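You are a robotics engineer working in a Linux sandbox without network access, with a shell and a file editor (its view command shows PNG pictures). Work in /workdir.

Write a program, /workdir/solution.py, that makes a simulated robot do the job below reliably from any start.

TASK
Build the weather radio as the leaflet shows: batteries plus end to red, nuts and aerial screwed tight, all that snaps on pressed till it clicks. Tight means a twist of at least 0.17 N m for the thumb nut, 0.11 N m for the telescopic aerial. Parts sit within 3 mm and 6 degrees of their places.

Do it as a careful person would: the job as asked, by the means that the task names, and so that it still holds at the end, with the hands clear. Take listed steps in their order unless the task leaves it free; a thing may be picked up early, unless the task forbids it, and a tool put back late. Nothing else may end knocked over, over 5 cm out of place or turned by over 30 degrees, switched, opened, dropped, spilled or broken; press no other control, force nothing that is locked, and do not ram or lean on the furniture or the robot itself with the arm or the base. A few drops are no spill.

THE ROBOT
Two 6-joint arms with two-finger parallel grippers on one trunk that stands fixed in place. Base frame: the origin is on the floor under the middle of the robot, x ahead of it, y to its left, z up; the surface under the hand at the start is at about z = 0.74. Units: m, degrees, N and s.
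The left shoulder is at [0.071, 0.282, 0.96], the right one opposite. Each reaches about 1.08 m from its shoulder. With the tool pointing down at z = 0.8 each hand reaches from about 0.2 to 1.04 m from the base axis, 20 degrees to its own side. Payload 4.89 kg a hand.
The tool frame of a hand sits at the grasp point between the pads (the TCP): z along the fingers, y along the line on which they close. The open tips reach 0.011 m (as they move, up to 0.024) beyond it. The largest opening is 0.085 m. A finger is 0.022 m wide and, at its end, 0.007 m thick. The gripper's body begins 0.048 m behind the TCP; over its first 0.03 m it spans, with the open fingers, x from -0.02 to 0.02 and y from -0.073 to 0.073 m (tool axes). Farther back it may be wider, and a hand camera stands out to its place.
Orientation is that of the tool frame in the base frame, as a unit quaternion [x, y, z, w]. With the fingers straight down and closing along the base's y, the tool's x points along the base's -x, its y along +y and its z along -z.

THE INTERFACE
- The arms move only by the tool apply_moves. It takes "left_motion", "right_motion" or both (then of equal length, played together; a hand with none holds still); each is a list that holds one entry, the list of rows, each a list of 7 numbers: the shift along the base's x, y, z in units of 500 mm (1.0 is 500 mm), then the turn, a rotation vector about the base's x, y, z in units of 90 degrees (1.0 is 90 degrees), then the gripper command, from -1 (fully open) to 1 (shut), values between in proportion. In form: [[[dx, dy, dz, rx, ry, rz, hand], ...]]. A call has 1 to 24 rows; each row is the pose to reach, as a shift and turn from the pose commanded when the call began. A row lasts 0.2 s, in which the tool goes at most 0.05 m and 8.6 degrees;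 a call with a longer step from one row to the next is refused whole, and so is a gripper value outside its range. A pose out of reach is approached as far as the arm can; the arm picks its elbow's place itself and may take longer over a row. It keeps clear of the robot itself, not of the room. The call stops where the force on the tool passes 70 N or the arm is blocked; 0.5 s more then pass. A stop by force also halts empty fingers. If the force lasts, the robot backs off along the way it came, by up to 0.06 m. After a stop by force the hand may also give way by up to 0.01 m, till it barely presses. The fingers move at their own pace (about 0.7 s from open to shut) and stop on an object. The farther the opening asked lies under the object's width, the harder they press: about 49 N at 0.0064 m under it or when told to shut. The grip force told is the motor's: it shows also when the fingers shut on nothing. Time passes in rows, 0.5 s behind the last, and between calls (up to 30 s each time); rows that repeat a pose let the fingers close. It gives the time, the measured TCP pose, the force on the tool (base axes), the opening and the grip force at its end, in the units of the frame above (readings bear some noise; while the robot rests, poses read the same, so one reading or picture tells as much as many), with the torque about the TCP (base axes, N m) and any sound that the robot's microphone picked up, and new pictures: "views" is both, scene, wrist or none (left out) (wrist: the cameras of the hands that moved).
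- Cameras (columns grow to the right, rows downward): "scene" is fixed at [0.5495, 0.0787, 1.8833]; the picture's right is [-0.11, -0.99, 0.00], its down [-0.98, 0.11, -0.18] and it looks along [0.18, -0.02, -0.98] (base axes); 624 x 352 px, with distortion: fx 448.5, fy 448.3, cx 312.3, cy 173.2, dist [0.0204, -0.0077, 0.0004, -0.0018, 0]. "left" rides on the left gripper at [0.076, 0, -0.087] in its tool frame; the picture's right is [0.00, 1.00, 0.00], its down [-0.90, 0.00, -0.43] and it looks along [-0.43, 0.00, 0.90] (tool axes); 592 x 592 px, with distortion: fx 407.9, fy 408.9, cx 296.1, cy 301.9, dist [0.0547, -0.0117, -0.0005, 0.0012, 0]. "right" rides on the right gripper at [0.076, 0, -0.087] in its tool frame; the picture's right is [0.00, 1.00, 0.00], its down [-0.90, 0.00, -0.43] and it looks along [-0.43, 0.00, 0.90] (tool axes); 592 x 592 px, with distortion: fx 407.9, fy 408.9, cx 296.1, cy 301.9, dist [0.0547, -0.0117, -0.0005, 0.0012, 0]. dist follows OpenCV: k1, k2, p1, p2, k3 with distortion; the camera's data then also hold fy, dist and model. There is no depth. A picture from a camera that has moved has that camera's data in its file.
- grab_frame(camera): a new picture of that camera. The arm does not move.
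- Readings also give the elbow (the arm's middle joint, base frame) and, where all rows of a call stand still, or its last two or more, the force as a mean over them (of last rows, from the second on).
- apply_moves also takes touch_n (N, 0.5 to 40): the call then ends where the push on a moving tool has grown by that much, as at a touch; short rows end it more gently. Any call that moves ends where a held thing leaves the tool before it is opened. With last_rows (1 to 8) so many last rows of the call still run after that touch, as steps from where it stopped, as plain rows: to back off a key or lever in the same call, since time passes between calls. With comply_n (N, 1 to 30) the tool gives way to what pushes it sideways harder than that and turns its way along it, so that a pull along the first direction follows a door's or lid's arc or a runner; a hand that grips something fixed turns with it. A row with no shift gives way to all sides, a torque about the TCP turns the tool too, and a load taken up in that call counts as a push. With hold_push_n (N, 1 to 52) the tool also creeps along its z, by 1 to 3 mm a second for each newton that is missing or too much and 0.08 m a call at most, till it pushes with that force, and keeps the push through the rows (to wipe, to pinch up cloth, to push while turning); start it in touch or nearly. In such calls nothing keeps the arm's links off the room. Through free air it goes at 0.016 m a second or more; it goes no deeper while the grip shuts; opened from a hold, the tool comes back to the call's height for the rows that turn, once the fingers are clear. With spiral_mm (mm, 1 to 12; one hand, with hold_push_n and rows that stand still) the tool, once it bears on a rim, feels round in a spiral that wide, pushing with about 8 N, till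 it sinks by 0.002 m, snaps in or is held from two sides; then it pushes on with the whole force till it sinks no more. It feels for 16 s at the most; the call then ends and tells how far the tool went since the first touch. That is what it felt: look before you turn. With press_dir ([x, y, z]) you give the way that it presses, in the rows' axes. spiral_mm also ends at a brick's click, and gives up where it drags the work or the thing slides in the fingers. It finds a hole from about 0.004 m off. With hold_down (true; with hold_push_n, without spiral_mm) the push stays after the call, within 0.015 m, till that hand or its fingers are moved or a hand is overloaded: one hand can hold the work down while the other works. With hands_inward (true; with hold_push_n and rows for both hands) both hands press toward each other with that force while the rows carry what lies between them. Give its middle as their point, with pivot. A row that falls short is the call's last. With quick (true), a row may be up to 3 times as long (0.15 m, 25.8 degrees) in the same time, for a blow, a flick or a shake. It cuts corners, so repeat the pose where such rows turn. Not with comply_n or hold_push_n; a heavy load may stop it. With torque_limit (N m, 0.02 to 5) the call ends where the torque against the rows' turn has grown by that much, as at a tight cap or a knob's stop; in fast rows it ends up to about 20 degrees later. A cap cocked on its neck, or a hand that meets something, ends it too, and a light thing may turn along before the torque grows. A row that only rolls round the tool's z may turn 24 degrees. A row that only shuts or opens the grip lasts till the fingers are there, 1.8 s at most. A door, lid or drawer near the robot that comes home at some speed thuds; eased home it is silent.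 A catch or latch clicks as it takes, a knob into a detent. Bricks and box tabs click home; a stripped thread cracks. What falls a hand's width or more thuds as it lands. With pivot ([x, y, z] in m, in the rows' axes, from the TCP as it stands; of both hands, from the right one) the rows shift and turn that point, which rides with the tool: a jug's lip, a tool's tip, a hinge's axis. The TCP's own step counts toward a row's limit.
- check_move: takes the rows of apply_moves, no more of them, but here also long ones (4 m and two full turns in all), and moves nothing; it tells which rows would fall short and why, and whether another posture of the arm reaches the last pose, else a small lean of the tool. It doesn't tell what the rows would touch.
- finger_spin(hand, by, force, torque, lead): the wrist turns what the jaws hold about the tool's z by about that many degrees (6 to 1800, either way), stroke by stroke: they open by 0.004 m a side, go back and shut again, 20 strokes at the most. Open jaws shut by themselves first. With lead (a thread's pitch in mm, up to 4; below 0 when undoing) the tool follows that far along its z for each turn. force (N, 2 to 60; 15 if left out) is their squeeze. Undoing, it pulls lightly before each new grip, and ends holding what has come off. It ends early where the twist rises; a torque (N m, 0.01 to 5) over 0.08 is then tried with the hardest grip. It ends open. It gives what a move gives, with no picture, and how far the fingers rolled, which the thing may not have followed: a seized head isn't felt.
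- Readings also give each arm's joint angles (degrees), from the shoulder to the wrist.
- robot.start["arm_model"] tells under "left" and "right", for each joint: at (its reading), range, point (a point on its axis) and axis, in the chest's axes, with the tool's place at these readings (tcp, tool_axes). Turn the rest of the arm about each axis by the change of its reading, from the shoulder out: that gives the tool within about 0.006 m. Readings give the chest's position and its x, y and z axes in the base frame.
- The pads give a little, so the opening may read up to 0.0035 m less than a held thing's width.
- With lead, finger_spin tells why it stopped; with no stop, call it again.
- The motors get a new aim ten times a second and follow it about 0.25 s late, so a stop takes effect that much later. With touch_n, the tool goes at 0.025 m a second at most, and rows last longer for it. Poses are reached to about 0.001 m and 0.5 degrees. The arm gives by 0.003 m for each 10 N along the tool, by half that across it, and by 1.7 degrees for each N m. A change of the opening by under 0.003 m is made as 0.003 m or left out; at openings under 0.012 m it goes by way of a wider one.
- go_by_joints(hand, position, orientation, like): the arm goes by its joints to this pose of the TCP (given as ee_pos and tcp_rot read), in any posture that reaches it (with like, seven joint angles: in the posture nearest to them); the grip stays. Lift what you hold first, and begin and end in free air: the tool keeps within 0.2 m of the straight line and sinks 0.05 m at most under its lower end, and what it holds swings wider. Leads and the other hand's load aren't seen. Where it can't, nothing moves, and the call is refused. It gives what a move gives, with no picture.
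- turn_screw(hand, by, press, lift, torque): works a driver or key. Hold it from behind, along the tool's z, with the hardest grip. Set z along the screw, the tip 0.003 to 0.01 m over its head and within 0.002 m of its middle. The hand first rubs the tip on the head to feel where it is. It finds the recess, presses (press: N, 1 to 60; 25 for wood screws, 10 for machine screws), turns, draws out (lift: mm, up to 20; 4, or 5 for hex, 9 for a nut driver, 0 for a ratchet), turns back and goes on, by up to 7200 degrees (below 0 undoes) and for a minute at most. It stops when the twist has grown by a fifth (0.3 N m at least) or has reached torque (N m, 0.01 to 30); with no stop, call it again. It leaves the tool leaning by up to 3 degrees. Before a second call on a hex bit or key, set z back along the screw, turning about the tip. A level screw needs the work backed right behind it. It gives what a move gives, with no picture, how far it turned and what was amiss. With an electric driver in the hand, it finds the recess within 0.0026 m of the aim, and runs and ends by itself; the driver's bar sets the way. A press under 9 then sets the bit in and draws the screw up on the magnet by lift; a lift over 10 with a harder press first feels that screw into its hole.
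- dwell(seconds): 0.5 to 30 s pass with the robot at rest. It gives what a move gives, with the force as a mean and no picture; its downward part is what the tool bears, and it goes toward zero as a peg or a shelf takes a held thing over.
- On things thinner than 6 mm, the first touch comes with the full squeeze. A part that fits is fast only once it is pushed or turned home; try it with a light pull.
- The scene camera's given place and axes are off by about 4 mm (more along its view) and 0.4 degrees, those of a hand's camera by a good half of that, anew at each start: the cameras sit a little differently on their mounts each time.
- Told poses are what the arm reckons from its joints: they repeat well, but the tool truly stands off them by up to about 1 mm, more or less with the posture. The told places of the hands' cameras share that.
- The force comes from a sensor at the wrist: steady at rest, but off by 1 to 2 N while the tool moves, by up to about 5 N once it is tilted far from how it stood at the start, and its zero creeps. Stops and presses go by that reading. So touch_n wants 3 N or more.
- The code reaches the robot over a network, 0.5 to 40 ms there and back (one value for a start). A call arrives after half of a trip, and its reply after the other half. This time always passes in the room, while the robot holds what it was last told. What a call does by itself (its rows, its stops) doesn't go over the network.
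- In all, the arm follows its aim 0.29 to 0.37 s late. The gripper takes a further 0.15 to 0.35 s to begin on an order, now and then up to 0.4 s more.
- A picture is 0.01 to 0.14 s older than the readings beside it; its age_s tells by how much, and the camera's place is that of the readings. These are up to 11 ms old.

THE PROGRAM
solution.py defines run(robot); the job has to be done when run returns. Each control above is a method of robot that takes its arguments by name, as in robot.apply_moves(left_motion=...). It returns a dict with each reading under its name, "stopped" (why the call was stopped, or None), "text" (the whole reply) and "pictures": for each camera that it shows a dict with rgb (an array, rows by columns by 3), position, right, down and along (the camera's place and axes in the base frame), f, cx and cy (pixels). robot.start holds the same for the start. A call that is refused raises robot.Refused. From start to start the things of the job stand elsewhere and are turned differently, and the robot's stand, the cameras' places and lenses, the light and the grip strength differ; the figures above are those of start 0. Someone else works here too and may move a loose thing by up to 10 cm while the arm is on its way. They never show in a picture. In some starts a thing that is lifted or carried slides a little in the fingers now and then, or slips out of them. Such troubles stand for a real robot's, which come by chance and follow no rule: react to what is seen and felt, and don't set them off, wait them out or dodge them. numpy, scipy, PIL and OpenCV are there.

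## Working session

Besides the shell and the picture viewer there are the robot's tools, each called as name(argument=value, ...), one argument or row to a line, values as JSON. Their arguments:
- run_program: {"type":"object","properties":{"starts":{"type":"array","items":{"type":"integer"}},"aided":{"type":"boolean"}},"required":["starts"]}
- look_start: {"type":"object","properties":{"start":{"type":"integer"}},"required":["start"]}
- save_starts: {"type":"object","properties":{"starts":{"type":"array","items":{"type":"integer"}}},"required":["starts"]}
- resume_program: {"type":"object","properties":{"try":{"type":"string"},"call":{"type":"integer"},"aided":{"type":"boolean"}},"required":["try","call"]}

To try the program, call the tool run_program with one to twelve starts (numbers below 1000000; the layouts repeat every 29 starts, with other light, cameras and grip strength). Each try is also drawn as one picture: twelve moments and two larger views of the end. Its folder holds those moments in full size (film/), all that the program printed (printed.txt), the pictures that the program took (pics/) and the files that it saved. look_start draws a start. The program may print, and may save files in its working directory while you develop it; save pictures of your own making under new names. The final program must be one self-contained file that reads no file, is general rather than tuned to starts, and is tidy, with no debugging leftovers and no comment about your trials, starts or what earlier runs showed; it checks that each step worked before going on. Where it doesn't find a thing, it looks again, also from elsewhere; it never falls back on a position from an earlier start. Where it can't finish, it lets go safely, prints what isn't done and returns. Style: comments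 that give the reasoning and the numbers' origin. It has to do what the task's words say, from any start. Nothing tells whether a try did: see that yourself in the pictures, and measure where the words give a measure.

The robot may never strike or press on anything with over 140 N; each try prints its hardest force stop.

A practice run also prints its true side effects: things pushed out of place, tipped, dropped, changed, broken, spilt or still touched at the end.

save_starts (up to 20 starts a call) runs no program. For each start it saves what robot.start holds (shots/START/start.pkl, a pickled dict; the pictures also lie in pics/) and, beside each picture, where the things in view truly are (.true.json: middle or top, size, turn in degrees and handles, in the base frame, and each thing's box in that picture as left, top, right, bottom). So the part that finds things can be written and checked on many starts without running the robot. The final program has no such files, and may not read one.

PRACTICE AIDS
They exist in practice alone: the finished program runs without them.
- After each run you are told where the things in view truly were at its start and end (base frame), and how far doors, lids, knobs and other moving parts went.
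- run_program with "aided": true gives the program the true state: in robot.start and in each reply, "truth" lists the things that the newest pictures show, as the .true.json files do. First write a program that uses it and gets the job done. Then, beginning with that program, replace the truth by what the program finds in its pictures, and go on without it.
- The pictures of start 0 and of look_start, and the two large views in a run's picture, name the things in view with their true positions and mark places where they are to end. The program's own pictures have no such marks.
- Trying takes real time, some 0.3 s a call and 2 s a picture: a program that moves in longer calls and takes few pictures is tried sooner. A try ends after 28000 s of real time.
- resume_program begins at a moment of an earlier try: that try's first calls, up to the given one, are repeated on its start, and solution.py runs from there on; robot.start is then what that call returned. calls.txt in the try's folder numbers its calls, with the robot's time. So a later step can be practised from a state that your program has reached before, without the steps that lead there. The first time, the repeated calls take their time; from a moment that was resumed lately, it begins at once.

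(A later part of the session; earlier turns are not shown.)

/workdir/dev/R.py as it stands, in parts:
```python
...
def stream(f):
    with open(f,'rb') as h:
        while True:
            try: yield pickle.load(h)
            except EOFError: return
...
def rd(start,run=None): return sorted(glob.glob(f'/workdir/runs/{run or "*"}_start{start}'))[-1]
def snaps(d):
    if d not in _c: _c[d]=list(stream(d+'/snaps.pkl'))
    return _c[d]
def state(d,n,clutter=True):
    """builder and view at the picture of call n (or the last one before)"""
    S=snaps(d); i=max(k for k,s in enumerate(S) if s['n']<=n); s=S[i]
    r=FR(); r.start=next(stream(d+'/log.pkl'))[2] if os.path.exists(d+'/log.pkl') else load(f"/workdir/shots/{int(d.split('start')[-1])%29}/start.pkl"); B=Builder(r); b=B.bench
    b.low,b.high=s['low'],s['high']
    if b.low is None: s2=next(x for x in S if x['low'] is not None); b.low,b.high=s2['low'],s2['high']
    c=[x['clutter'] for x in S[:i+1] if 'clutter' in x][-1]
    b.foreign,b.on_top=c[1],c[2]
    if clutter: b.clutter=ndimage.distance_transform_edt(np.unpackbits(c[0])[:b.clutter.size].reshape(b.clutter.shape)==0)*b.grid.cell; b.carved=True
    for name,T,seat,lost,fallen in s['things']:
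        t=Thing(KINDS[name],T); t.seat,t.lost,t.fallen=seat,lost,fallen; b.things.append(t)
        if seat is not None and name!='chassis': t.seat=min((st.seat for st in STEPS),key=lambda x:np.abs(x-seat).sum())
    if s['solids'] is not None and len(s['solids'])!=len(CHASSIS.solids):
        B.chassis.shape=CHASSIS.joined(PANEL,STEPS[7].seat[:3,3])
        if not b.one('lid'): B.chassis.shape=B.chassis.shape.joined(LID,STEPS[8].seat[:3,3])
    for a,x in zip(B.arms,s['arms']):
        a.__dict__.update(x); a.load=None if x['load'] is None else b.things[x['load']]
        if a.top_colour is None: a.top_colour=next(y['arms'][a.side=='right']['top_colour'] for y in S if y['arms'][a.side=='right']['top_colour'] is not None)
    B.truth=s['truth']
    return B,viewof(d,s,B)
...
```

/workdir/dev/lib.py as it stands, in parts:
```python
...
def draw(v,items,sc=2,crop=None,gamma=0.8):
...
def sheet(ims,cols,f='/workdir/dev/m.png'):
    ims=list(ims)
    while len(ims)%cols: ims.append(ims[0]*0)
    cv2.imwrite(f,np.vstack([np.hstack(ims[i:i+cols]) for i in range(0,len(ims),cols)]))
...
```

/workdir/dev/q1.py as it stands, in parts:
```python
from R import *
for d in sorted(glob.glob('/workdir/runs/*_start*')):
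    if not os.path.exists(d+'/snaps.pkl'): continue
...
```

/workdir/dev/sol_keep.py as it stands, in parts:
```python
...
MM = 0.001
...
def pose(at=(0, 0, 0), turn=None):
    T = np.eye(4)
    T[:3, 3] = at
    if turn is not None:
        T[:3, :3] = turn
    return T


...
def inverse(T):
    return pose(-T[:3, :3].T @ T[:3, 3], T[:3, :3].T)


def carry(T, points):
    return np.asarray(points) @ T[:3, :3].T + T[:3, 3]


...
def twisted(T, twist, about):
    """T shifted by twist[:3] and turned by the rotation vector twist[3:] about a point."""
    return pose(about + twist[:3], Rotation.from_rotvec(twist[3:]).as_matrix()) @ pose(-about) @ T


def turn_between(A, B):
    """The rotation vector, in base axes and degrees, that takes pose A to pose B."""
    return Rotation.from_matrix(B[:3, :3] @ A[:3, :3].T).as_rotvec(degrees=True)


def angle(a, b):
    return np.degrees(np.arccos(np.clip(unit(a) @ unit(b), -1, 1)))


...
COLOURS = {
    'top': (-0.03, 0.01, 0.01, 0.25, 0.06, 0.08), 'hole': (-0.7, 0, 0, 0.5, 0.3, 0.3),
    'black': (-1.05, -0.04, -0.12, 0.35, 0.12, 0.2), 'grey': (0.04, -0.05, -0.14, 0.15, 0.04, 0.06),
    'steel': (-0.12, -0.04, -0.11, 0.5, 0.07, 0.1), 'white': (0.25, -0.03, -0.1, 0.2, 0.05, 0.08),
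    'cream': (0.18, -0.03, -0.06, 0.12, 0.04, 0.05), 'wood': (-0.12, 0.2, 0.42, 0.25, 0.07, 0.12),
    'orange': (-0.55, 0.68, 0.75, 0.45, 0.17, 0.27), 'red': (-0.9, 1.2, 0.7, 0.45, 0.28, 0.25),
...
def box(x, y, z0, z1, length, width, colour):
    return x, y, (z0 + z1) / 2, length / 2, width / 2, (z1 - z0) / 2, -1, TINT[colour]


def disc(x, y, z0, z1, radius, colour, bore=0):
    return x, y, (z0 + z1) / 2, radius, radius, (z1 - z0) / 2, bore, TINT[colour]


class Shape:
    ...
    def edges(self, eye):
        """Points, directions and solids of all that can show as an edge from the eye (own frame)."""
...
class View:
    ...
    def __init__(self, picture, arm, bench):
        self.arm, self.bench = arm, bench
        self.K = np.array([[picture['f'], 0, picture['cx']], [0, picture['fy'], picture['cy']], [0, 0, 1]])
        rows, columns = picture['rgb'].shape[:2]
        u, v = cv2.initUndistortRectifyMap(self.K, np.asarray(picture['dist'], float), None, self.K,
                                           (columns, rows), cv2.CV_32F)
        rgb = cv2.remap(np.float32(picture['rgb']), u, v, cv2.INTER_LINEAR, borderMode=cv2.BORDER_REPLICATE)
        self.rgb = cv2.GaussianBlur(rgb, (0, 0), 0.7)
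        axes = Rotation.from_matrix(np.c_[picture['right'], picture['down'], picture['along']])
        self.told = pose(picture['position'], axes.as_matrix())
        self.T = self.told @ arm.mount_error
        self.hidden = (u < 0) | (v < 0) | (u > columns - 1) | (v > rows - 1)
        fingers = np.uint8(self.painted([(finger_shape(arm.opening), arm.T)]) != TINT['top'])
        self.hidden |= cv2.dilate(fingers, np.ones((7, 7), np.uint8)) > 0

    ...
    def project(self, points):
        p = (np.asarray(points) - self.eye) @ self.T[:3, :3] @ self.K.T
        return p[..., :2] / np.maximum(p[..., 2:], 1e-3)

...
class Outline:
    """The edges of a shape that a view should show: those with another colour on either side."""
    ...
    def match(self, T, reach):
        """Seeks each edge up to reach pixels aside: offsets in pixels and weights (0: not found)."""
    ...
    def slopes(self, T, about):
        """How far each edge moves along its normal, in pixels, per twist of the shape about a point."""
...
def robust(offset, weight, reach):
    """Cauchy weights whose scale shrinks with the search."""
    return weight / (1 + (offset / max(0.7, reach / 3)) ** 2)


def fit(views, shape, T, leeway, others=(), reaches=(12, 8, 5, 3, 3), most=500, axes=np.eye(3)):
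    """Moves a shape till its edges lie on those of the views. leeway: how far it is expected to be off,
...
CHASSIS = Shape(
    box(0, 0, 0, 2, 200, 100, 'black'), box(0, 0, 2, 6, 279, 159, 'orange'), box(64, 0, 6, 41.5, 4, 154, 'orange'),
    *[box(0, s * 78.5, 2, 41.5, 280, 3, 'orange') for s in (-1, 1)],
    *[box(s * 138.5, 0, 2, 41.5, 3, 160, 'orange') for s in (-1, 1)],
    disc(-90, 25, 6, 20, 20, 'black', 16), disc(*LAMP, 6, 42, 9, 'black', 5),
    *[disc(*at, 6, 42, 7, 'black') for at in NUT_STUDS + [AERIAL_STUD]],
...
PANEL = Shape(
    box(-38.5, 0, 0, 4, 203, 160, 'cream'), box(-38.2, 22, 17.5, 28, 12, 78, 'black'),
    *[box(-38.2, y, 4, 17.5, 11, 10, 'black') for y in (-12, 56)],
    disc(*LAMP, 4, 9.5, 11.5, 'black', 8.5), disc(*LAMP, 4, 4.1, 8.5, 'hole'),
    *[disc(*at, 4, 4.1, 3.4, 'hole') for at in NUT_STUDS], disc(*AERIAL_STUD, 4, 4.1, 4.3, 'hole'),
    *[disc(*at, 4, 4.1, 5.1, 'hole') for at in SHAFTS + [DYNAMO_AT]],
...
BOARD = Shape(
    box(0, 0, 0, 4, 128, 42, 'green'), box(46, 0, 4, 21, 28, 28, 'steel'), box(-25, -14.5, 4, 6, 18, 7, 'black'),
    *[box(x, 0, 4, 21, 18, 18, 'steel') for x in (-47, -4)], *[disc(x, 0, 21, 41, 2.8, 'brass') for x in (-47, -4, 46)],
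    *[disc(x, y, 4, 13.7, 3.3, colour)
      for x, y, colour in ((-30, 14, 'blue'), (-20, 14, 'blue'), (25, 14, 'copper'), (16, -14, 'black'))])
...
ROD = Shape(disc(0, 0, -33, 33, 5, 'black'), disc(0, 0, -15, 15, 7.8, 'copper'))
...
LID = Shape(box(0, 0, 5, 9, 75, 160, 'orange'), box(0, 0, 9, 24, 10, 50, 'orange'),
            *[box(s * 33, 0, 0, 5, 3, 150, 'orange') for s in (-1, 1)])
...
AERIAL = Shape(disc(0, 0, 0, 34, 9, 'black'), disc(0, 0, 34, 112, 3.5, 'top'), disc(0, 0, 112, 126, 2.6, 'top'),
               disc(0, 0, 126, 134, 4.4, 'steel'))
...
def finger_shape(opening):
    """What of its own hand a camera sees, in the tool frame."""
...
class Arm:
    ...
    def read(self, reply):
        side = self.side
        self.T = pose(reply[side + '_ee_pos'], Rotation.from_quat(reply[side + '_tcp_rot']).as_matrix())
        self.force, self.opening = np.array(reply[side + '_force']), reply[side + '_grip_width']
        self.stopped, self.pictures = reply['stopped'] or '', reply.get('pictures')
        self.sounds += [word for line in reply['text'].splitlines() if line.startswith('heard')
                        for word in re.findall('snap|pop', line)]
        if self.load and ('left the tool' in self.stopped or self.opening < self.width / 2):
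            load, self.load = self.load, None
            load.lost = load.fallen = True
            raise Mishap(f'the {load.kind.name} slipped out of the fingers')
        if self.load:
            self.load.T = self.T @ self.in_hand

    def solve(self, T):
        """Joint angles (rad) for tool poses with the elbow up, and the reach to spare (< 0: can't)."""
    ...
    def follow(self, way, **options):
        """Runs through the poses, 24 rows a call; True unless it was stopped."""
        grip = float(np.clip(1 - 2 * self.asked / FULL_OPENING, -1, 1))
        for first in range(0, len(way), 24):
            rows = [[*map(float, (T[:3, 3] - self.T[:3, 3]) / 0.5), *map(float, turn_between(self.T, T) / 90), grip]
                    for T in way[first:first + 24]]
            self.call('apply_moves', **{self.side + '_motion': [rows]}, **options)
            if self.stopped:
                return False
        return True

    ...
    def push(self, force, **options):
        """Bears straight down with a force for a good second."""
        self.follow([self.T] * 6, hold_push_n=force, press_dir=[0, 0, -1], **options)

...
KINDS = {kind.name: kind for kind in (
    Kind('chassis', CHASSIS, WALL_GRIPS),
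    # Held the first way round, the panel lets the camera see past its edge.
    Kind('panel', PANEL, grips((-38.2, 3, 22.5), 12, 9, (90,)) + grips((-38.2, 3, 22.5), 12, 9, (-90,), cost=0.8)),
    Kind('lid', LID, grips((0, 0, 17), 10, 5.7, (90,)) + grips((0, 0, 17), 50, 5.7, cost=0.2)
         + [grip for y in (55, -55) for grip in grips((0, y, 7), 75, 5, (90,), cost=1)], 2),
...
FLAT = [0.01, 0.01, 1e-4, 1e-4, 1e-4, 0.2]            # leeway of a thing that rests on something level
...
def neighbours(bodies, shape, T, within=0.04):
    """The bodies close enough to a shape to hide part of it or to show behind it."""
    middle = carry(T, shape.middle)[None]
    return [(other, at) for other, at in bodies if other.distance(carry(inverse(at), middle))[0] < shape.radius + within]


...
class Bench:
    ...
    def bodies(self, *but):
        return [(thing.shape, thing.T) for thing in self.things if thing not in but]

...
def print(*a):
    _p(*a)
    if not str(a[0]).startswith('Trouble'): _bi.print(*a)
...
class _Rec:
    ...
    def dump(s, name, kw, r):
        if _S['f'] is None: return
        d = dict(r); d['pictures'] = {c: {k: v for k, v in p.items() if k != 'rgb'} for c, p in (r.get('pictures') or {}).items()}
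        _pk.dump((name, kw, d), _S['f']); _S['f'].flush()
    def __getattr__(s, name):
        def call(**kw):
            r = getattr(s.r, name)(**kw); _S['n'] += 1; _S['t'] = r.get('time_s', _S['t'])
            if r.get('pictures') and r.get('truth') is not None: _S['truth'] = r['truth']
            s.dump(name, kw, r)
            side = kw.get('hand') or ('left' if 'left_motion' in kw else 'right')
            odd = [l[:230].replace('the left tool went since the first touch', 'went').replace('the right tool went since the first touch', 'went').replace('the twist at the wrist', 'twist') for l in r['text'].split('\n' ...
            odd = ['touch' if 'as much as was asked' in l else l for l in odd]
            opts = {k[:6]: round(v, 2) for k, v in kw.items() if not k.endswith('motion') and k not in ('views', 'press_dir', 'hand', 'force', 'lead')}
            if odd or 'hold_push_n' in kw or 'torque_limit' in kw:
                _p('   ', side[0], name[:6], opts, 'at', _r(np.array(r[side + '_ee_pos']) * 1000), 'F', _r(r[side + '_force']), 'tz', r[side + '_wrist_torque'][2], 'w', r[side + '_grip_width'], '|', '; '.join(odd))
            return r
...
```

```bash
cd /workdir/dev; export OPENBLAS_NUM_THREADS=1; cat > q4.py <<'E'
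from R import *
import re
def crops(st,name,which='refit',raw=False,crop=130,sc=2.2):
    d=rd(st); out=[]
    for l in open(d+'/dev.txt'):
        m=re.match(r'\[(\d+)\]\s+refit '+name+' 2',l)
        if m:
            B,v=state(d,int(m[1]),False); t=min((t for t in B.bench.things if t.kind.name==name),key=lambda t:np.linalg.norm(t.middle-v.arm.T[:3,3]))
            T=fit([v],t.shape,t.T,FLAT)[0]
            im=draw(v,[(t.shape,T)],sc,crop); c=np.int32(v.project(carry(T,t.shape.middle))*sc)
            im0=cv2.copyMakeBorder(draw(v,[],sc,gamma=0.55),crop,crop,crop,crop,0)[c[1]:c[1]+2*crop,c[0]:c[0]+2*crop]
            out.append((np.ascontiguousarray(im0),im))
    return out
if __name__=='__main__':
    P=[crops(90,n)[0] for n in ('thumb nut','tuning knob','small knob','cap','crank','bulb')]+[crops(92,'thumb nut')[-2]]
    sheet([p[0] for p in P]+[p[1] for p in P],7)
E
python q4.py
```

```text
(no output)
```

View /workdir/dev/m.png

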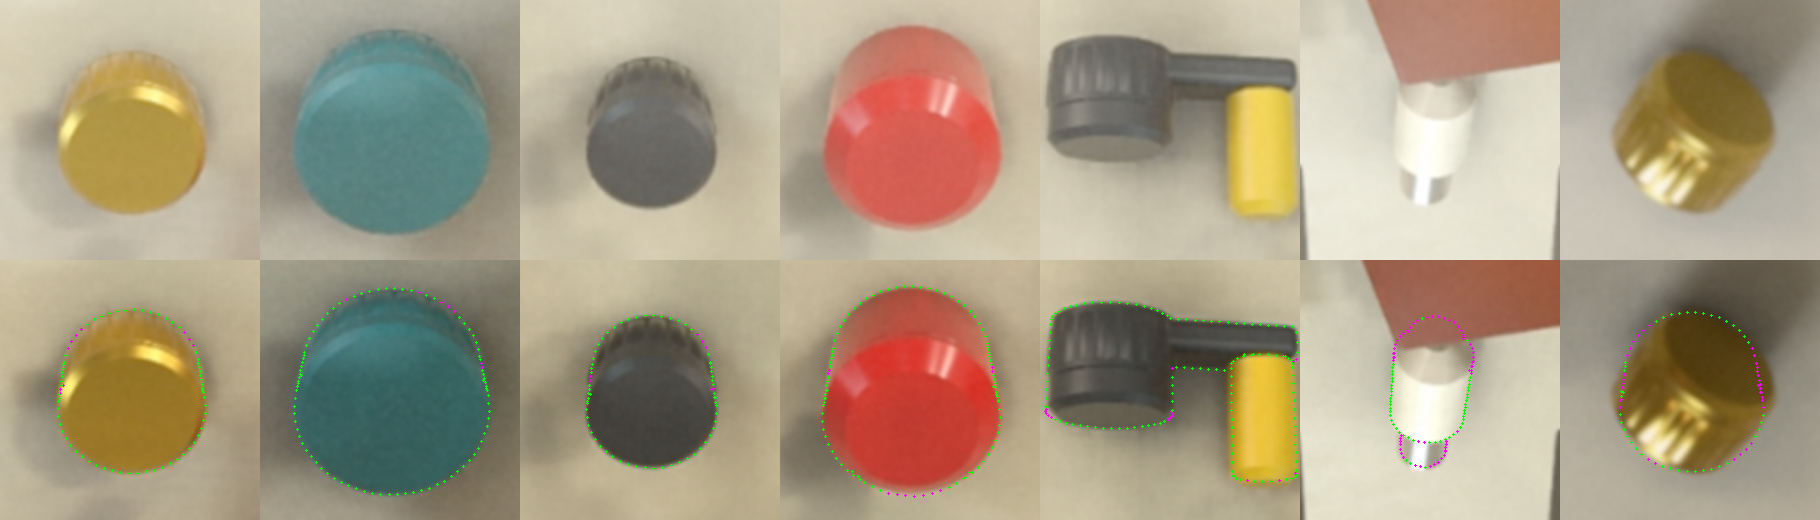

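```bash
cd /workdir/dev; export OPENBLAS_NUM_THREADS=1; cat > ba2.py <<'E'
from R import *
import re,random
RUNS=[d for d in sorted(glob.glob('/workdir/runs/*_start*')) if os.path.exists(d+'/snaps.pkl')]
def samples(name,most=50,near=0.26,cond=lambda t,s:True,runs=None,seed=0):
    """(view,T,others) where the named thing is in view, close, and agrees with the truth"""
    out=[]; k=KINDS[name]
    for d in runs or RUNS:
        for s in snaps(d):
            if s['n']<40: continue
            a=s['arms'][s['side']=='right']; eye=np.array(s['pic']['position']); al=np.array(s['pic']['along'])
            for i,t in enumerate(s['things']):
                if t[0]!=name or t[3] or t[4] or not cond(t,s): continue
                m=carry(t[1],k.shape.middle)
                if np.linalg.norm(m-eye)<near and angle(m-eye,al-0.2*np.array(s['pic']['down']))<(40 if k.shape.radius>.06 else 22): out.append((d,s['n'],i))
    random.Random(seed).shuffle(out); res=[]
    for d,n,i in out:
        B,v=state(d,n,False); t=B.bench.things[i]; others=neighbours(B.bench.bodies(t),t.shape,t.T)+[(finger_shape(v.arm.opening),v.arm.T)]
        T,sh=fit([v],t.shape,t.T,[.003,.003,1e-4,1e-4,1e-4,.03],others)
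        if sh>0.5: res.append(dict(v=v,T=T,T0=T,others=others,id=(d[-11:],n),t=t))
        if len(res)>=most: break
    return res
def adjust(S,solids,free,spacing=1.5,iters=(5,4,3,3,3),lee=(.003,.003,.0007,.005,.005,.03)):
    """free: per solid a string of 'x y a(z0) l w b(z1) r(bore)' letters"""
    s=np.array(solids,float); N=7*len(s); sig=np.array([[1.5 if c in f else 1e-4 for c in 'xyalwbr'] for f in free]).ravel(); P6=np.diag(1/np.square(lee)); tot=np.zeros(N)
    for g in S: g['m']=np.zeros(6); g['T']=g['T0']
    for reach in iters:
        sh=Shape(*s,spacing=spacing); H=np.diag(1/sig**2); b=-tot/sig**2; keep=[]; share=[]
        for g in S:
            v,T=g['v'],g['T']; o=Outline(v,sh,T,g['others'],1200); off,w=o.match(T,reach)
            if len(off)<12: continue
            share.append(np.mean((w>0)*np.exp(-.5*(off/1.5)**2)))
            w=robust(off,w,reach)/10; ab=carry(T,sh.middle); A=o.slopes(T,ab); J=np.zeros((len(off),N))
            sol=sh.edges(carry(inverse(T),v.eye))[2][o.index]; u=(o.points-sh.centre[sol])/sh.half[sol]; gl=A[:,:3]@T[:3,:3]*MM; n=np.arange(len(off)); k=7*sol
            J[n,k]=gl[:,0]; J[n,k+1]=gl[:,1]; J[n,k+2]=gl[:,2]*(1-u[:,2])/2; J[n,k+5]=gl[:,2]*(1+u[:,2])/2
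            r=np.hypot(u[:,0],u[:,1]); rad=(gl[:,:2]*u[:,:2]).sum(1)/np.maximum(r,1e-6); rd_=sh.round[sol]
            J[n,k+3]=np.where(rd_,rad*(r>.99),gl[:,0]*u[:,0]); J[n,k+4]=np.where(rd_,0,gl[:,1]*u[:,1]); J[n,k+6]=rd_*rad*(r<=.99)
            Ai=np.linalg.inv(A.T@(A*w[:,None])+P6); C=A.T@(J*w[:,None]); a=A.T@(w*off)-P6@g['m']
            H+=J.T@(J*w[:,None])-C.T@Ai@C; b+=J.T@(w*off)-C.T@Ai@a; keep.append((g,Ai,C,a,ab))
        x=np.linalg.solve(H,b); tot+=x
        for g,Ai,C,a,ab in keep: tw=Ai@(a-C@x); g['T']=twisted(g['T'],tw,ab); g['m']+=tw
        d=x.reshape(-1,7); s[:,:2]+=d[:,:2]; s[:,2]+=(d[:,2]+d[:,5])/2; s[:,5]=np.maximum(s[:,5]+(d[:,5]-d[:,2])/2,0.05); s[:,3]+=d[:,3]; s[:,4]+=np.where(s[:,6]>=0,d[:,3],d[:,4]); s[:,6]+=np.where(s[:,6]>0,d[:,6],0); s[:,3:5]=np.maximum(s[:,3:5],0.3)
        print(f'{np.mean(share):.2f}',end=' ')
    print('n',len(S)); names=list(COLOURS)
    for q,f in zip(s,free):
        if not f: continue
        if q[6]<0: print(f" box({q[0]:.1f},{q[1]:.1f}, {q[2]-q[5]:.1f},{q[2]+q[5]:.1f}, {2*q[3]:.1f},{2*q[4]:.1f},{names[int(q[7])]})",end='')
        else: print(f" disc({q[0]:.1f},{q[1]:.1f}, {q[2]-q[5]:.1f},{q[2]+q[5]:.1f}, {q[3]:.1f},{names[int(q[7])]},{q[6]:.1f})",end='')
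    print(); return Shape(*s,spacing=spacing)
def show(S,sh,n=6,sc=2,crop=150): return [draw(g['v'],[(sh,g['T'],g['others'])],sc,crop,0.6) for g in S[:n]]
E
cat > q5.py <<'E'
from ba2 import *
ims=[]
for name,sol,free in (
 ('thumb nut',[disc(0,0,0,11,12,'brass'),disc(0,0,11,14,12.5,'brass'),disc(0,0,14,16,10.5,'brass')],['l','alb','l']),
 ('tuning knob',[disc(0,0,0,11,16.5,'teal'),disc(0,0,11,15,17,'teal'),disc(0,0,15,17,15,'teal')],['l','alb','l']),
 ('small knob',[disc(0,0,0,11,10.5,'black'),disc(0,0,11,15,11,'black'),disc(0,0,15,17,9,'black')],['l','alb','l']),
 ('cap',[disc(0,0,0,23,14.9,'red'),disc(0,0,23,26,11,'red')],['lb','lb']),
 ('crank',[disc(0,0,0,15,11,'black'),disc(0,0,15,17,9,'black'),box(18,0,0,5.8,30,10,'black'),disc(27.7,0,5.8,26.3,5.6,'yellow')],['lb','l','xlwab','xalb']),
 ('bulb',[disc(0,0,0,12,4.5,'steel'),disc(0,0,12,29,7,'glass'),disc(0,0,29,33.5,4.8,'glass')],['l','alb','lb']),
 ('battery',[disc(0,0,-25,11.8,12.8,'purple'),disc(0,0,11.8,23,12.8,'white'),disc(0,0,23,25,3.3,'steel')],['alb','alb','l']),
 ('dynamo',[box(0,0,0,20,39.6,39.6,'blue'),disc(0,0,20,32,17,'steel'),disc(0,0,32,53,3,'steel')],['lwb','lb','l'])):
    S=samples(name,40,0.22); print(name,end=' '); sh=adjust(S,sol,free); ims+=show(S,sh,3,1.8,125)
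sheet(ims,6)
E
time python q5.py
```

```text
thumb nut 0.74 0.81 0.82 0.82 0.83 n 40
 disc(0.0,0.0, -0.0,11.0, 11.3,brass,0.0) disc(0.0,-0.0, 9.3,14.9, 12.4,brass,0.0) disc(-0.0,-0.0, 14.0,16.0, 12.3,brass,0.0)
tuning knob 0.77 0.84 0.86 0.86 0.86 n 40
 disc(0.0,-0.0, 0.0,11.0, 16.1,teal,0.0) disc(0.0,-0.0, 8.7,16.1, 16.9,teal,0.0) disc(-0.0,0.0, 15.0,17.0, 16.8,teal,0.0)
small knob 0.75 0.84 0.86 0.86 0.87 n 40
 disc(-0.0,-0.0, 0.0,11.0, 10.4,black,0.0) disc(-0.0,-0.0, 8.6,16.5, 11.0,black,0.0) disc(0.0,0.0, 15.0,17.0, 10.8,black,0.0)
cap 0.81 0.86 0.89 0.89 0.89 n 6
 disc(0.0,-0.0, 0.0,22.5, 14.8,red,0.0) disc(0.0,0.0, 23.0,26.0, 11.0,red,0.0)
crank 0.77 0.84 0.86 0.86 0.86 n 40
 disc(0.0,-0.0, -0.0,15.7, 10.9,black,0.0) disc(0.0,-0.0, 15.0,17.0, 9.6,black,0.0) box(17.7,-0.0, 0.2,5.4, 29.5,11.5,black) disc(27.4,0.0, 5.9,26.4, 5.8,yellow,0.0)
bulb 0.63 0.68 0.69 0.68 0.69 n 16
 disc(-0.0,-0.0, 0.0,12.0, 5.0,steel,0.0) disc(0.0,-0.0, 11.9,29.4, 6.8,glass,0.0) disc(0.0,0.0, 29.0,32.5, 4.1,glass,0.0)
battery 0.69 0.75 0.76 0.76 0.76 n 40
 disc(-0.0,-0.0, -25.4,11.4, 12.6,purple,0.0) disc(0.0,0.0, 11.5,21.6, 12.8,white,0.0) disc(0.0,0.0, 23.0,25.0, 2.6,steel,0.0)
dynamo 0.75 0.80 0.80 0.80 0.80 n 40
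 box(0.0,-0.0, 0.0,19.3, 39.8,39.7,blue) disc(0.0,0.0, 20.0,30.3, 17.1,steel,0.0) disc(-0.0,-0.0, 32.0,53.0, 2.6,steel,0.0)
real	0m58.238s
user	0m54.496s
sys	0m2.757s
```

View /workdir/dev/m.png

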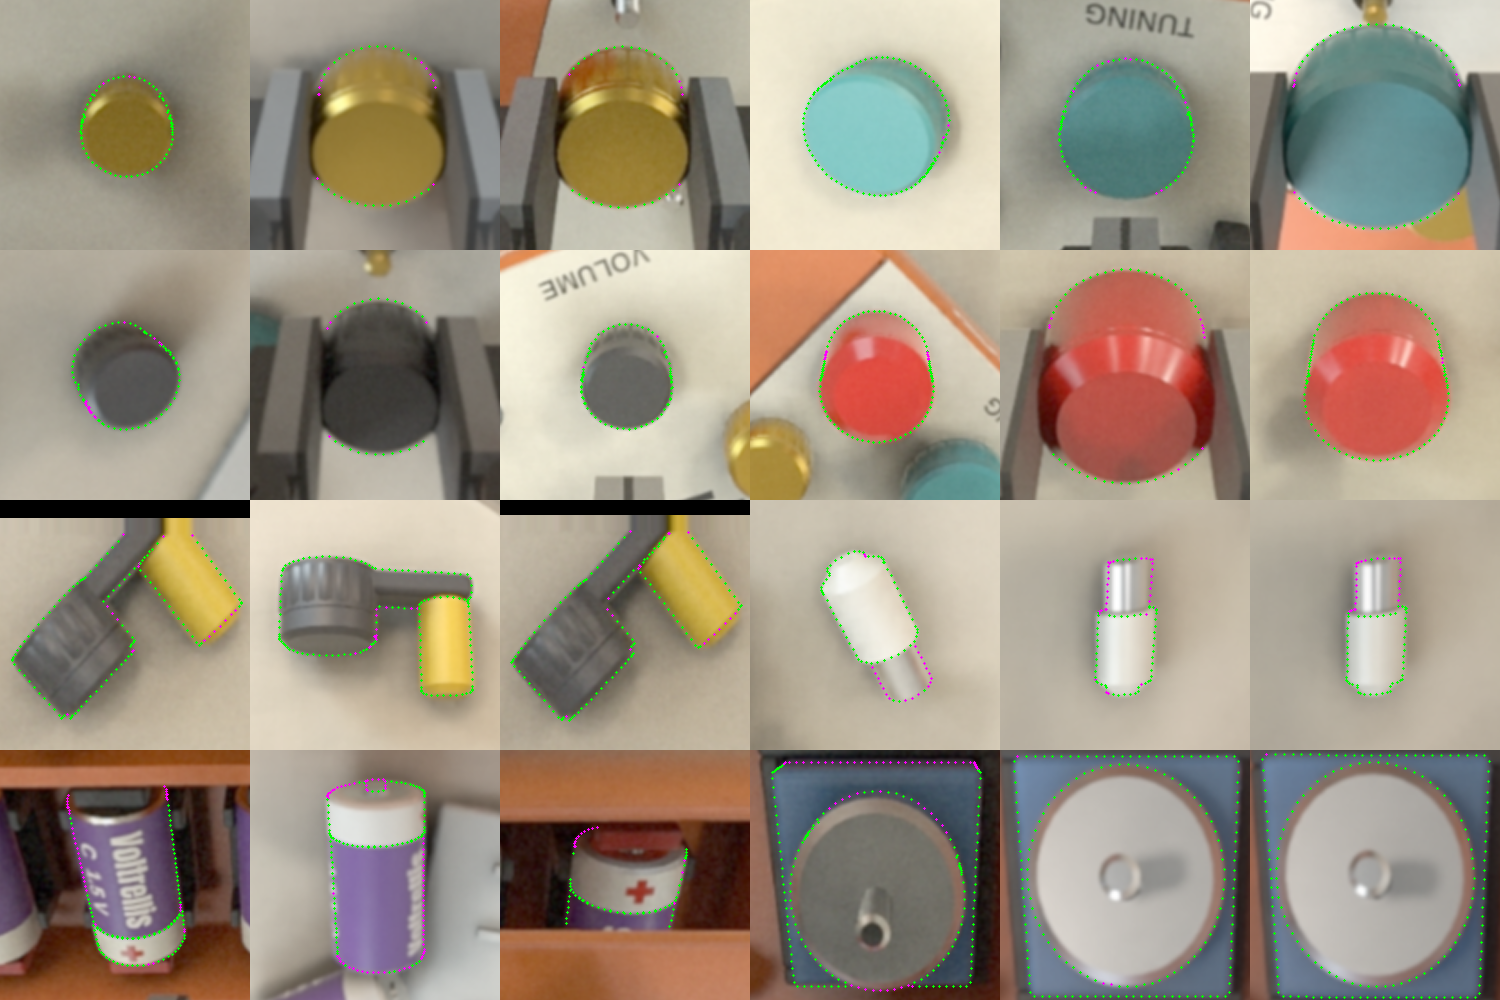

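```bash
cd /workdir/dev; export OPENBLAS_NUM_THREADS=1; cat > q6.py <<'E'
from ba2 import *
S=samples('chassis',70,0.27,lambda t,s:len(s['solids'])==len(CHASSIS.solids) and not any(x[0]=='panel' and x[2] is not None for x in s['things']))
free=['']+['b']+['xlb']+['ywb']*2+['xlb']*2+['xylbr']*2+['xylb']*3+['xylb']*3+['xylb']*4+['xylwb']*(len(CHASSIS.solids)-19)
sh=adjust(S,CHASSIS.solids,free,2)
print([g['id'] for g in S[:6]])
sheet([draw(g['v'],[(sh,g['T'],g['others'])],1.1,gamma=.6) for g in S[:6]],3)
pickle.dump(sh.solids,open('ch.pkl','wb'))
E
time python q6.py
```

```text
0.66 0.72 0.73 0.73 0.73 n 70
 box(0.0,0.0, 2.0,6.0, 279.0,159.0,orange) box(63.8,-0.0, 6.0,41.4, 5.4,154.0,orange) box(-0.0,-78.7, 2.0,40.8, 280.0,3.5,orange) box(0.0,78.9, 2.0,41.0, 280.0,2.8,orange) box(-138.9,-0.0, 2.0,40.9, 3.6,160.0,orange) box(138.8,0.0, 2.0,40.9, 3.6,160.0,orange) disc(-90.4,25.0, 6.0,20.2, 20.1,black,16.2) disc(45.4,-58.4, 6.0,41.8, 9.0,black,5.0) disc(-122.6,-11.2, 6.0,41.8, 6.9,black,0.0) disc(45.3,-13.1, 6.0,41.7, 7.0,black,0.0) disc(-122.7,62.3, 6.0,41.6, 6.9,black,0.0) disc(-122.6,-11.2, 42.0,56.5, 3.0,steel,0.0) disc(45.4,-13.1, 42.0,56.1, 3.1,steel,0.0) disc(-122.7,62.3, 42.0,56.6, 3.0,steel,0.0) disc(-74.5,-46.3, 6.0,17.4, 7.9,black,0.0) disc(-28.1,-46.3, 6.0,17.6, 7.9,black,0.0) disc(-74.2,-46.0, 18.0,25.3, 2.0,steel,0.0) disc(-28.1,-46.2, 18.0,26.6, 1.3,steel,0.0) box(-106.5,-46.2, 6.0,17.5, 5.7,35.8,black) box(10.0,-46.3, 6.0,17.7, 5.8,35.9,black) box(20.1,13.5, 6.0,12.2, 48.9,3.8,black) box(20.2,58.9, 6.0,12.1, 49.2,3.7,black) box(-2.6,36.2, 6.0,12.5, 3.7,48.7,black) box(42.9,36.6, 6.0,11.8, 3.9,48.6,black) box(-34.2,8.0, 6.0,21.6, 16.8,5.6,black) box(-34.2,60.3, 6.0,21.5, 16.8,5.7,black) box(-41.2,8.0, 21.5,30.3, 2.6,5.2,black) box(-27.2,8.0, 21.5,30.3, 2.6,5.3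,black) box(-41.2,60.3, 21.5,30.4, 2.6,5.2,black) box(-27.1,60.3, 21.5,30.3, 2.6,5.3,black) box(-34.2,-1.6, 6.0,29.4, 9.5,2.3,black) box(-34.2,69.9, 6.0,29.5, 9.4,2.3,black) box(101.9,-43.3, 6.0,13.5, 40.1,32.0,black) box(130.3,-43.2, 6.0,33.4, 4.3,17.5,red) box(73.6,-43.3, 6.0,34.1, 4.4,17.3,black) box(85.1,-57.8, 13.7,25.7, 5.7,3.2,black) box(85.0,-28.6, 13.7,25.9, 5.3,2.9,black) box(119.3,-57.9, 13.7,25.7, 5.5,3.0,black) box(119.2,-28.4, 13.7,26.0, 5.1,2.7,black) box(101.9,0.1, 6.0,13.3, 40.4,31.8,black) box(130.3,-0.1, 6.0,33.9, 4.2,17.3,red) box(73.6,0.0, 6.0,34.3, 4.4,17.4,black) box(84.9,-14.9, 13.7,25.6, 5.5,2.4,black) box(85.1,14.8, 13.7,26.1, 5.2,2.4,black) box(119.2,-14.7, 13.7,26.0, 5.2,2.7,black) box(119.2,14.8, 13.7,26.1, 5.1,2.5,black) box(102.0,43.3, 6.0,13.1, 40.4,32.1,black) box(130.4,43.2, 6.0,34.0, 4.4,17.0,red) box(73.7,43.4, 6.0,34.2, 4.4,17.2,black) box(84.9,28.6, 13.7,25.6, 5.1,2.9,black) box(85.2,58.1, 13.7,25.9, 5.0,2.4,black) box(119.2,28.6, 13.7,26.0, 5.2,2.8,black) box(119.4,58.1, 13.7,25.9, 5.0,2.4,black)
[('022_start87', 223), ('021_start90', 187), ('020_start88', 75), ('021_start92', 196), ('022_start90', 142), ('020_start90', 166)]
real	0m18.169s
user	0m16.563s
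sys	0m1.385s
```

View /workdir/dev/m.png

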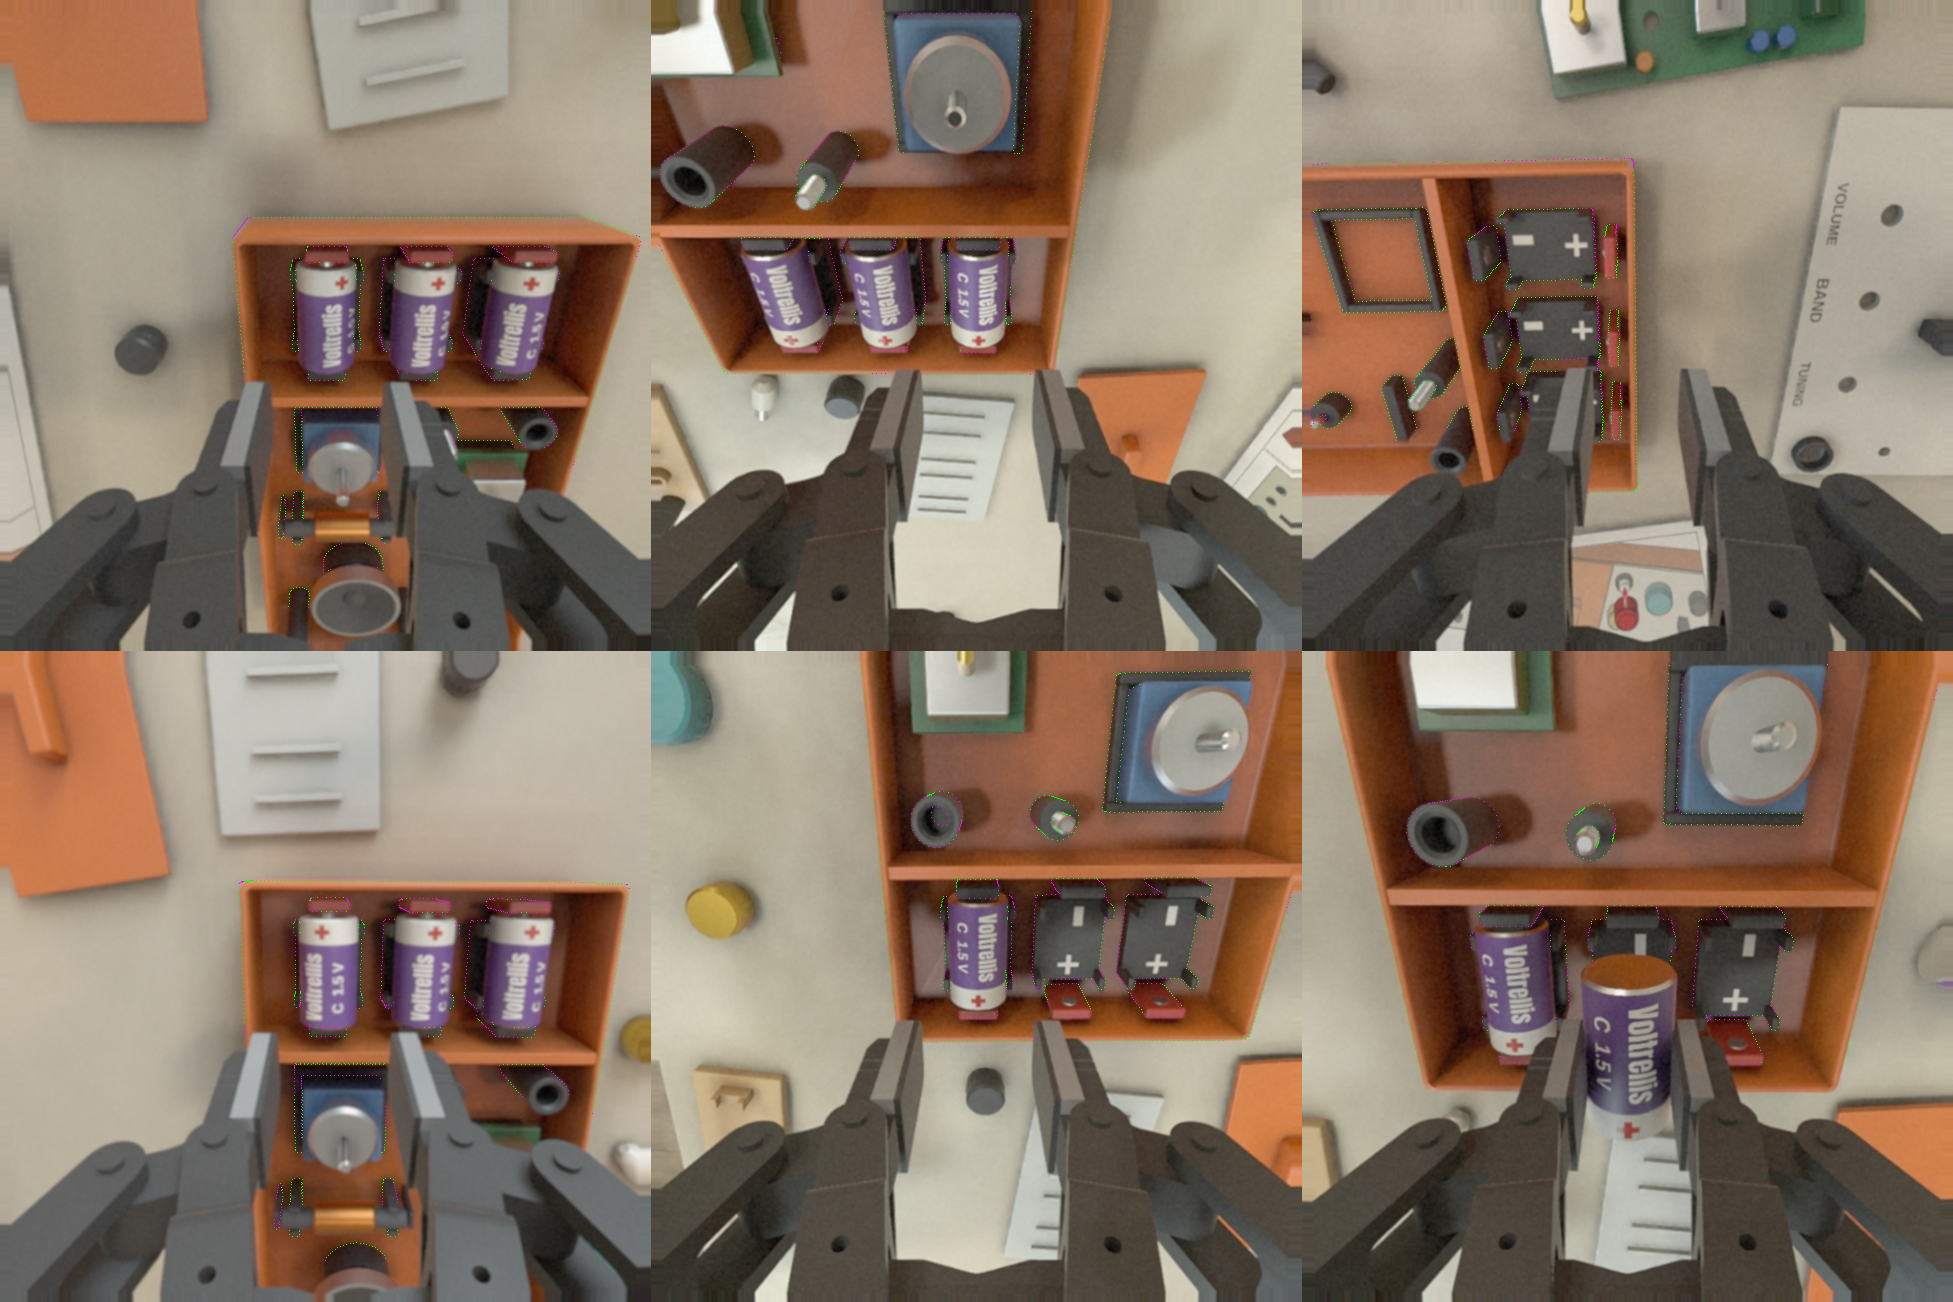

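```bash
cd /workdir/dev; export OPENBLAS_NUM_THREADS=1; cat > q7.py <<'E'
from R import *
import collections
R=collections.defaultdict(list)
for d in [rd(s) for s in (87,90,92,95)]:
    d=d.replace('023','022'); prev=None
    for name,kw,r in stream(d+'/log.pkl'):
        if name=='apply_moves' and not r['stopped'] and 'hold_push_n' not in kw:
            side='left' if 'left_motion' in kw else 'right'; row=np.array(kw[side+'_motion'][0][-1])
            P=[pose(x[side+'_ee_pos'],Rotation.from_quat(x[side+'_tcp_rot']).as_matrix()) for x in (prev,r)]
            e=(P[1][:3,3]-P[0][:3,3]-row[:3]*.5)*1000; er=turn_between(P[0],P[1])-row[3:6]*90
            L=np.linalg.norm(row[:3])*500
            key='still' if L<0.01 else ('touch' if 'touch_n' in kw else 'short' if L<90 and np.abs(row[3:6]).max()<.05 else 'long')
            R[key+('V' if 'views' in kw else '')].append(np.r_[e,er])
        prev=r
for k,v in R.items(): v=np.array(v); print(k,len(v),'mean',v.mean(0).round(2),'sd',v.std(0).round(2),'p95',np.percentile(np.abs(v),95,0).round(2))
E
python q7.py
```

```text
long 293 mean [-0.02  0.03  0.04 -0.01  0.01 -1.23] sd [ 0.36  0.37  0.39  0.22  0.22 20.98] p95 [0.7  0.71 0.79 0.45 0.4  0.34]
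stillV 433 mean [ 0.01 -0.01 -0.   -0.   -0.01  0.  ] sd [0.14 0.2  0.2  0.07 0.07 0.06] p95 [0.2  0.4  0.4  0.15 0.15 0.15]
touch 206 mean [ 0.01 -0.01  0.01 -0.01 -0.02 -0.01] sd [0.35 0.35 0.39 0.19 0.19 0.18] p95 [0.71 0.63 0.82 0.36 0.36 0.38]
still 147 mean [-0.02 -0.    0.02  0.01 -0.    0.03] sd [0.18 0.24 0.34 0.11 0.12 0.14] p95 [0.47 0.57 0.87 0.32 0.24 0.23]
short 479 mean [-0.03 -0.   -1.41  0.    0.03  0.  ] sd [0.34 0.29 3.72 0.13 0.16 0.11] p95 [0.73 0.6  8.56 0.32 0.34 0.23]
```

```bash
cd /workdir/dev; export OPENBLAS_NUM_THREADS=1; cat > q8.py <<'E'
from ba2 import *
ims=[]
for name,sol,free,sp,near,sc in (
 ('loudspeaker',[disc(0,0,0,15,15,'black'),disc(0,0,15,22,19,'steel'),disc(0,0,22,28,23,'steel'),disc(0,0,28,32.8,27,'steel'),disc(0,0,32.8,33,24.3,'black')],['lb','lb','lb','al','l'],1.5,.24,1.2),
 ('aerial',AERIAL.solids,['lb','','','alb'],1.5,.3,1),
 ('ferrite rod',ROD.solids,['alb','alb'],1.5,.22,1),
 ('tuner board',BOARD.solids,['lwb']+['xylwb']*4+['xylb']*7,1.5,.24,.7),
 ('lid',LID.solids,['alwb','','',''],1.5,.24,.6),
 ('panel',PANEL.solids,['xlwb','xyalwb','xylw','xylw','xylbr','xyl']+['xyl']*8,2,.27,.6)):
    S=samples(name,40,near); print(name,end=' '); sh=adjust(S,sol,free,sp); ims+=show(S,sh,3,sc*1.3,160)
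sheet(ims,6)
E
time python q8.py
```

```text
loudspeaker 0.78 0.84 0.85 0.85 0.85 n 40
 disc(-0.0,0.0, 0.0,15.0, 14.7,black,0.0) disc(-0.0,0.0, 15.0,22.0, 17.7,steel,0.0) disc(-0.0,0.0, 22.0,28.0, 21.4,steel,0.0) disc(0.0,0.0, 32.9,33.0, 27.1,steel,0.0) disc(-0.0,-0.0, 32.8,33.0, 24.4,black,0.0)
aerial 0.67 0.76 0.80 0.80 0.81 n 37
 disc(-0.0,0.0, 0.0,30.0, 8.8,black,0.0) disc(-0.0,0.0, 126.6,133.4, 4.3,steel,0.0)
ferrite rod 0.81 0.86 0.88 0.87 0.87 n 40
 disc(0.0,-0.0, -32.5,32.8, 5.0,black,0.0) disc(-0.0,0.0, -15.4,15.4, 7.5,copper,0.0)
tuner board 0.79 0.83 0.83 0.83 0.83 n 40
 box(0.0,0.0, 0.0,3.3, 128.6,42.1,green) box(46.3,-0.0, 4.0,20.7, 26.9,27.4,steel) box(-25.2,-14.5, 4.0,5.8, 18.4,7.3,black) box(-47.3,0.1, 4.0,21.1, 16.9,17.8,steel) box(-4.4,-0.0, 4.0,21.3, 16.6,17.5,steel) disc(-47.2,0.0, 21.0,40.1, 2.9,brass,0.0) disc(-4.1,0.0, 21.0,40.1, 2.9,brass,0.0) disc(46.1,-0.0, 21.0,40.1, 2.9,brass,0.0) disc(-30.2,14.1, 4.0,13.2, 3.4,blue,0.0) disc(-20.2,14.1, 4.0,13.1, 3.4,blue,0.0) disc(25.1,14.1, 4.0,13.1, 3.5,copper,0.0) disc(15.9,-14.1, 4.0,13.2, 3.5,black,0.0)
lid 0.85 0.89 0.90 0.90 0.90 n 40
 box(0.0,-0.0, 5.7,8.0, 75.8,161.3,orange)
panel 0.69 0.75 0.77 0.78 0.78 n 40
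 box(-38.5,0.0, 0.0,4.0, 203.5,160.1,cream) box(-38.0,21.6, 17.5,27.9, 11.6,76.0,black) box(-38.1,-11.6, 4.0,17.5, 10.6,9.3,black) box(-38.0,55.8, 4.0,17.5, 9.9,9.7,black) disc(45.1,-58.0, 4.0,9.6, 11.5,black,8.6) disc(45.1,-58.0, 4.0,4.1, 8.6,hole,0.0) disc(-122.2,-11.1, 4.0,4.1, 3.5,hole,0.0) disc(45.0,-13.0, 4.0,4.1, 3.5,hole,0.0) disc(-122.2,62.0, 4.0,4.1, 4.5,hole,0.0) disc(-95.2,-46.2, 4.0,4.1, 5.2,hole,0.0) disc(-52.1,-46.1, 4.0,4.1, 5.1,hole,0.0) disc(-2.0,-46.1, 4.0,4.1, 5.2,hole,0.0) disc(20.0,36.0, 4.0,4.1, 5.4,hole,0.0) disc(-90.3,24.9, 4.0,4.1, 26.7,hole,0.0)
real	0m37.666s
user	0m33.507s
sys	0m2.360s
```

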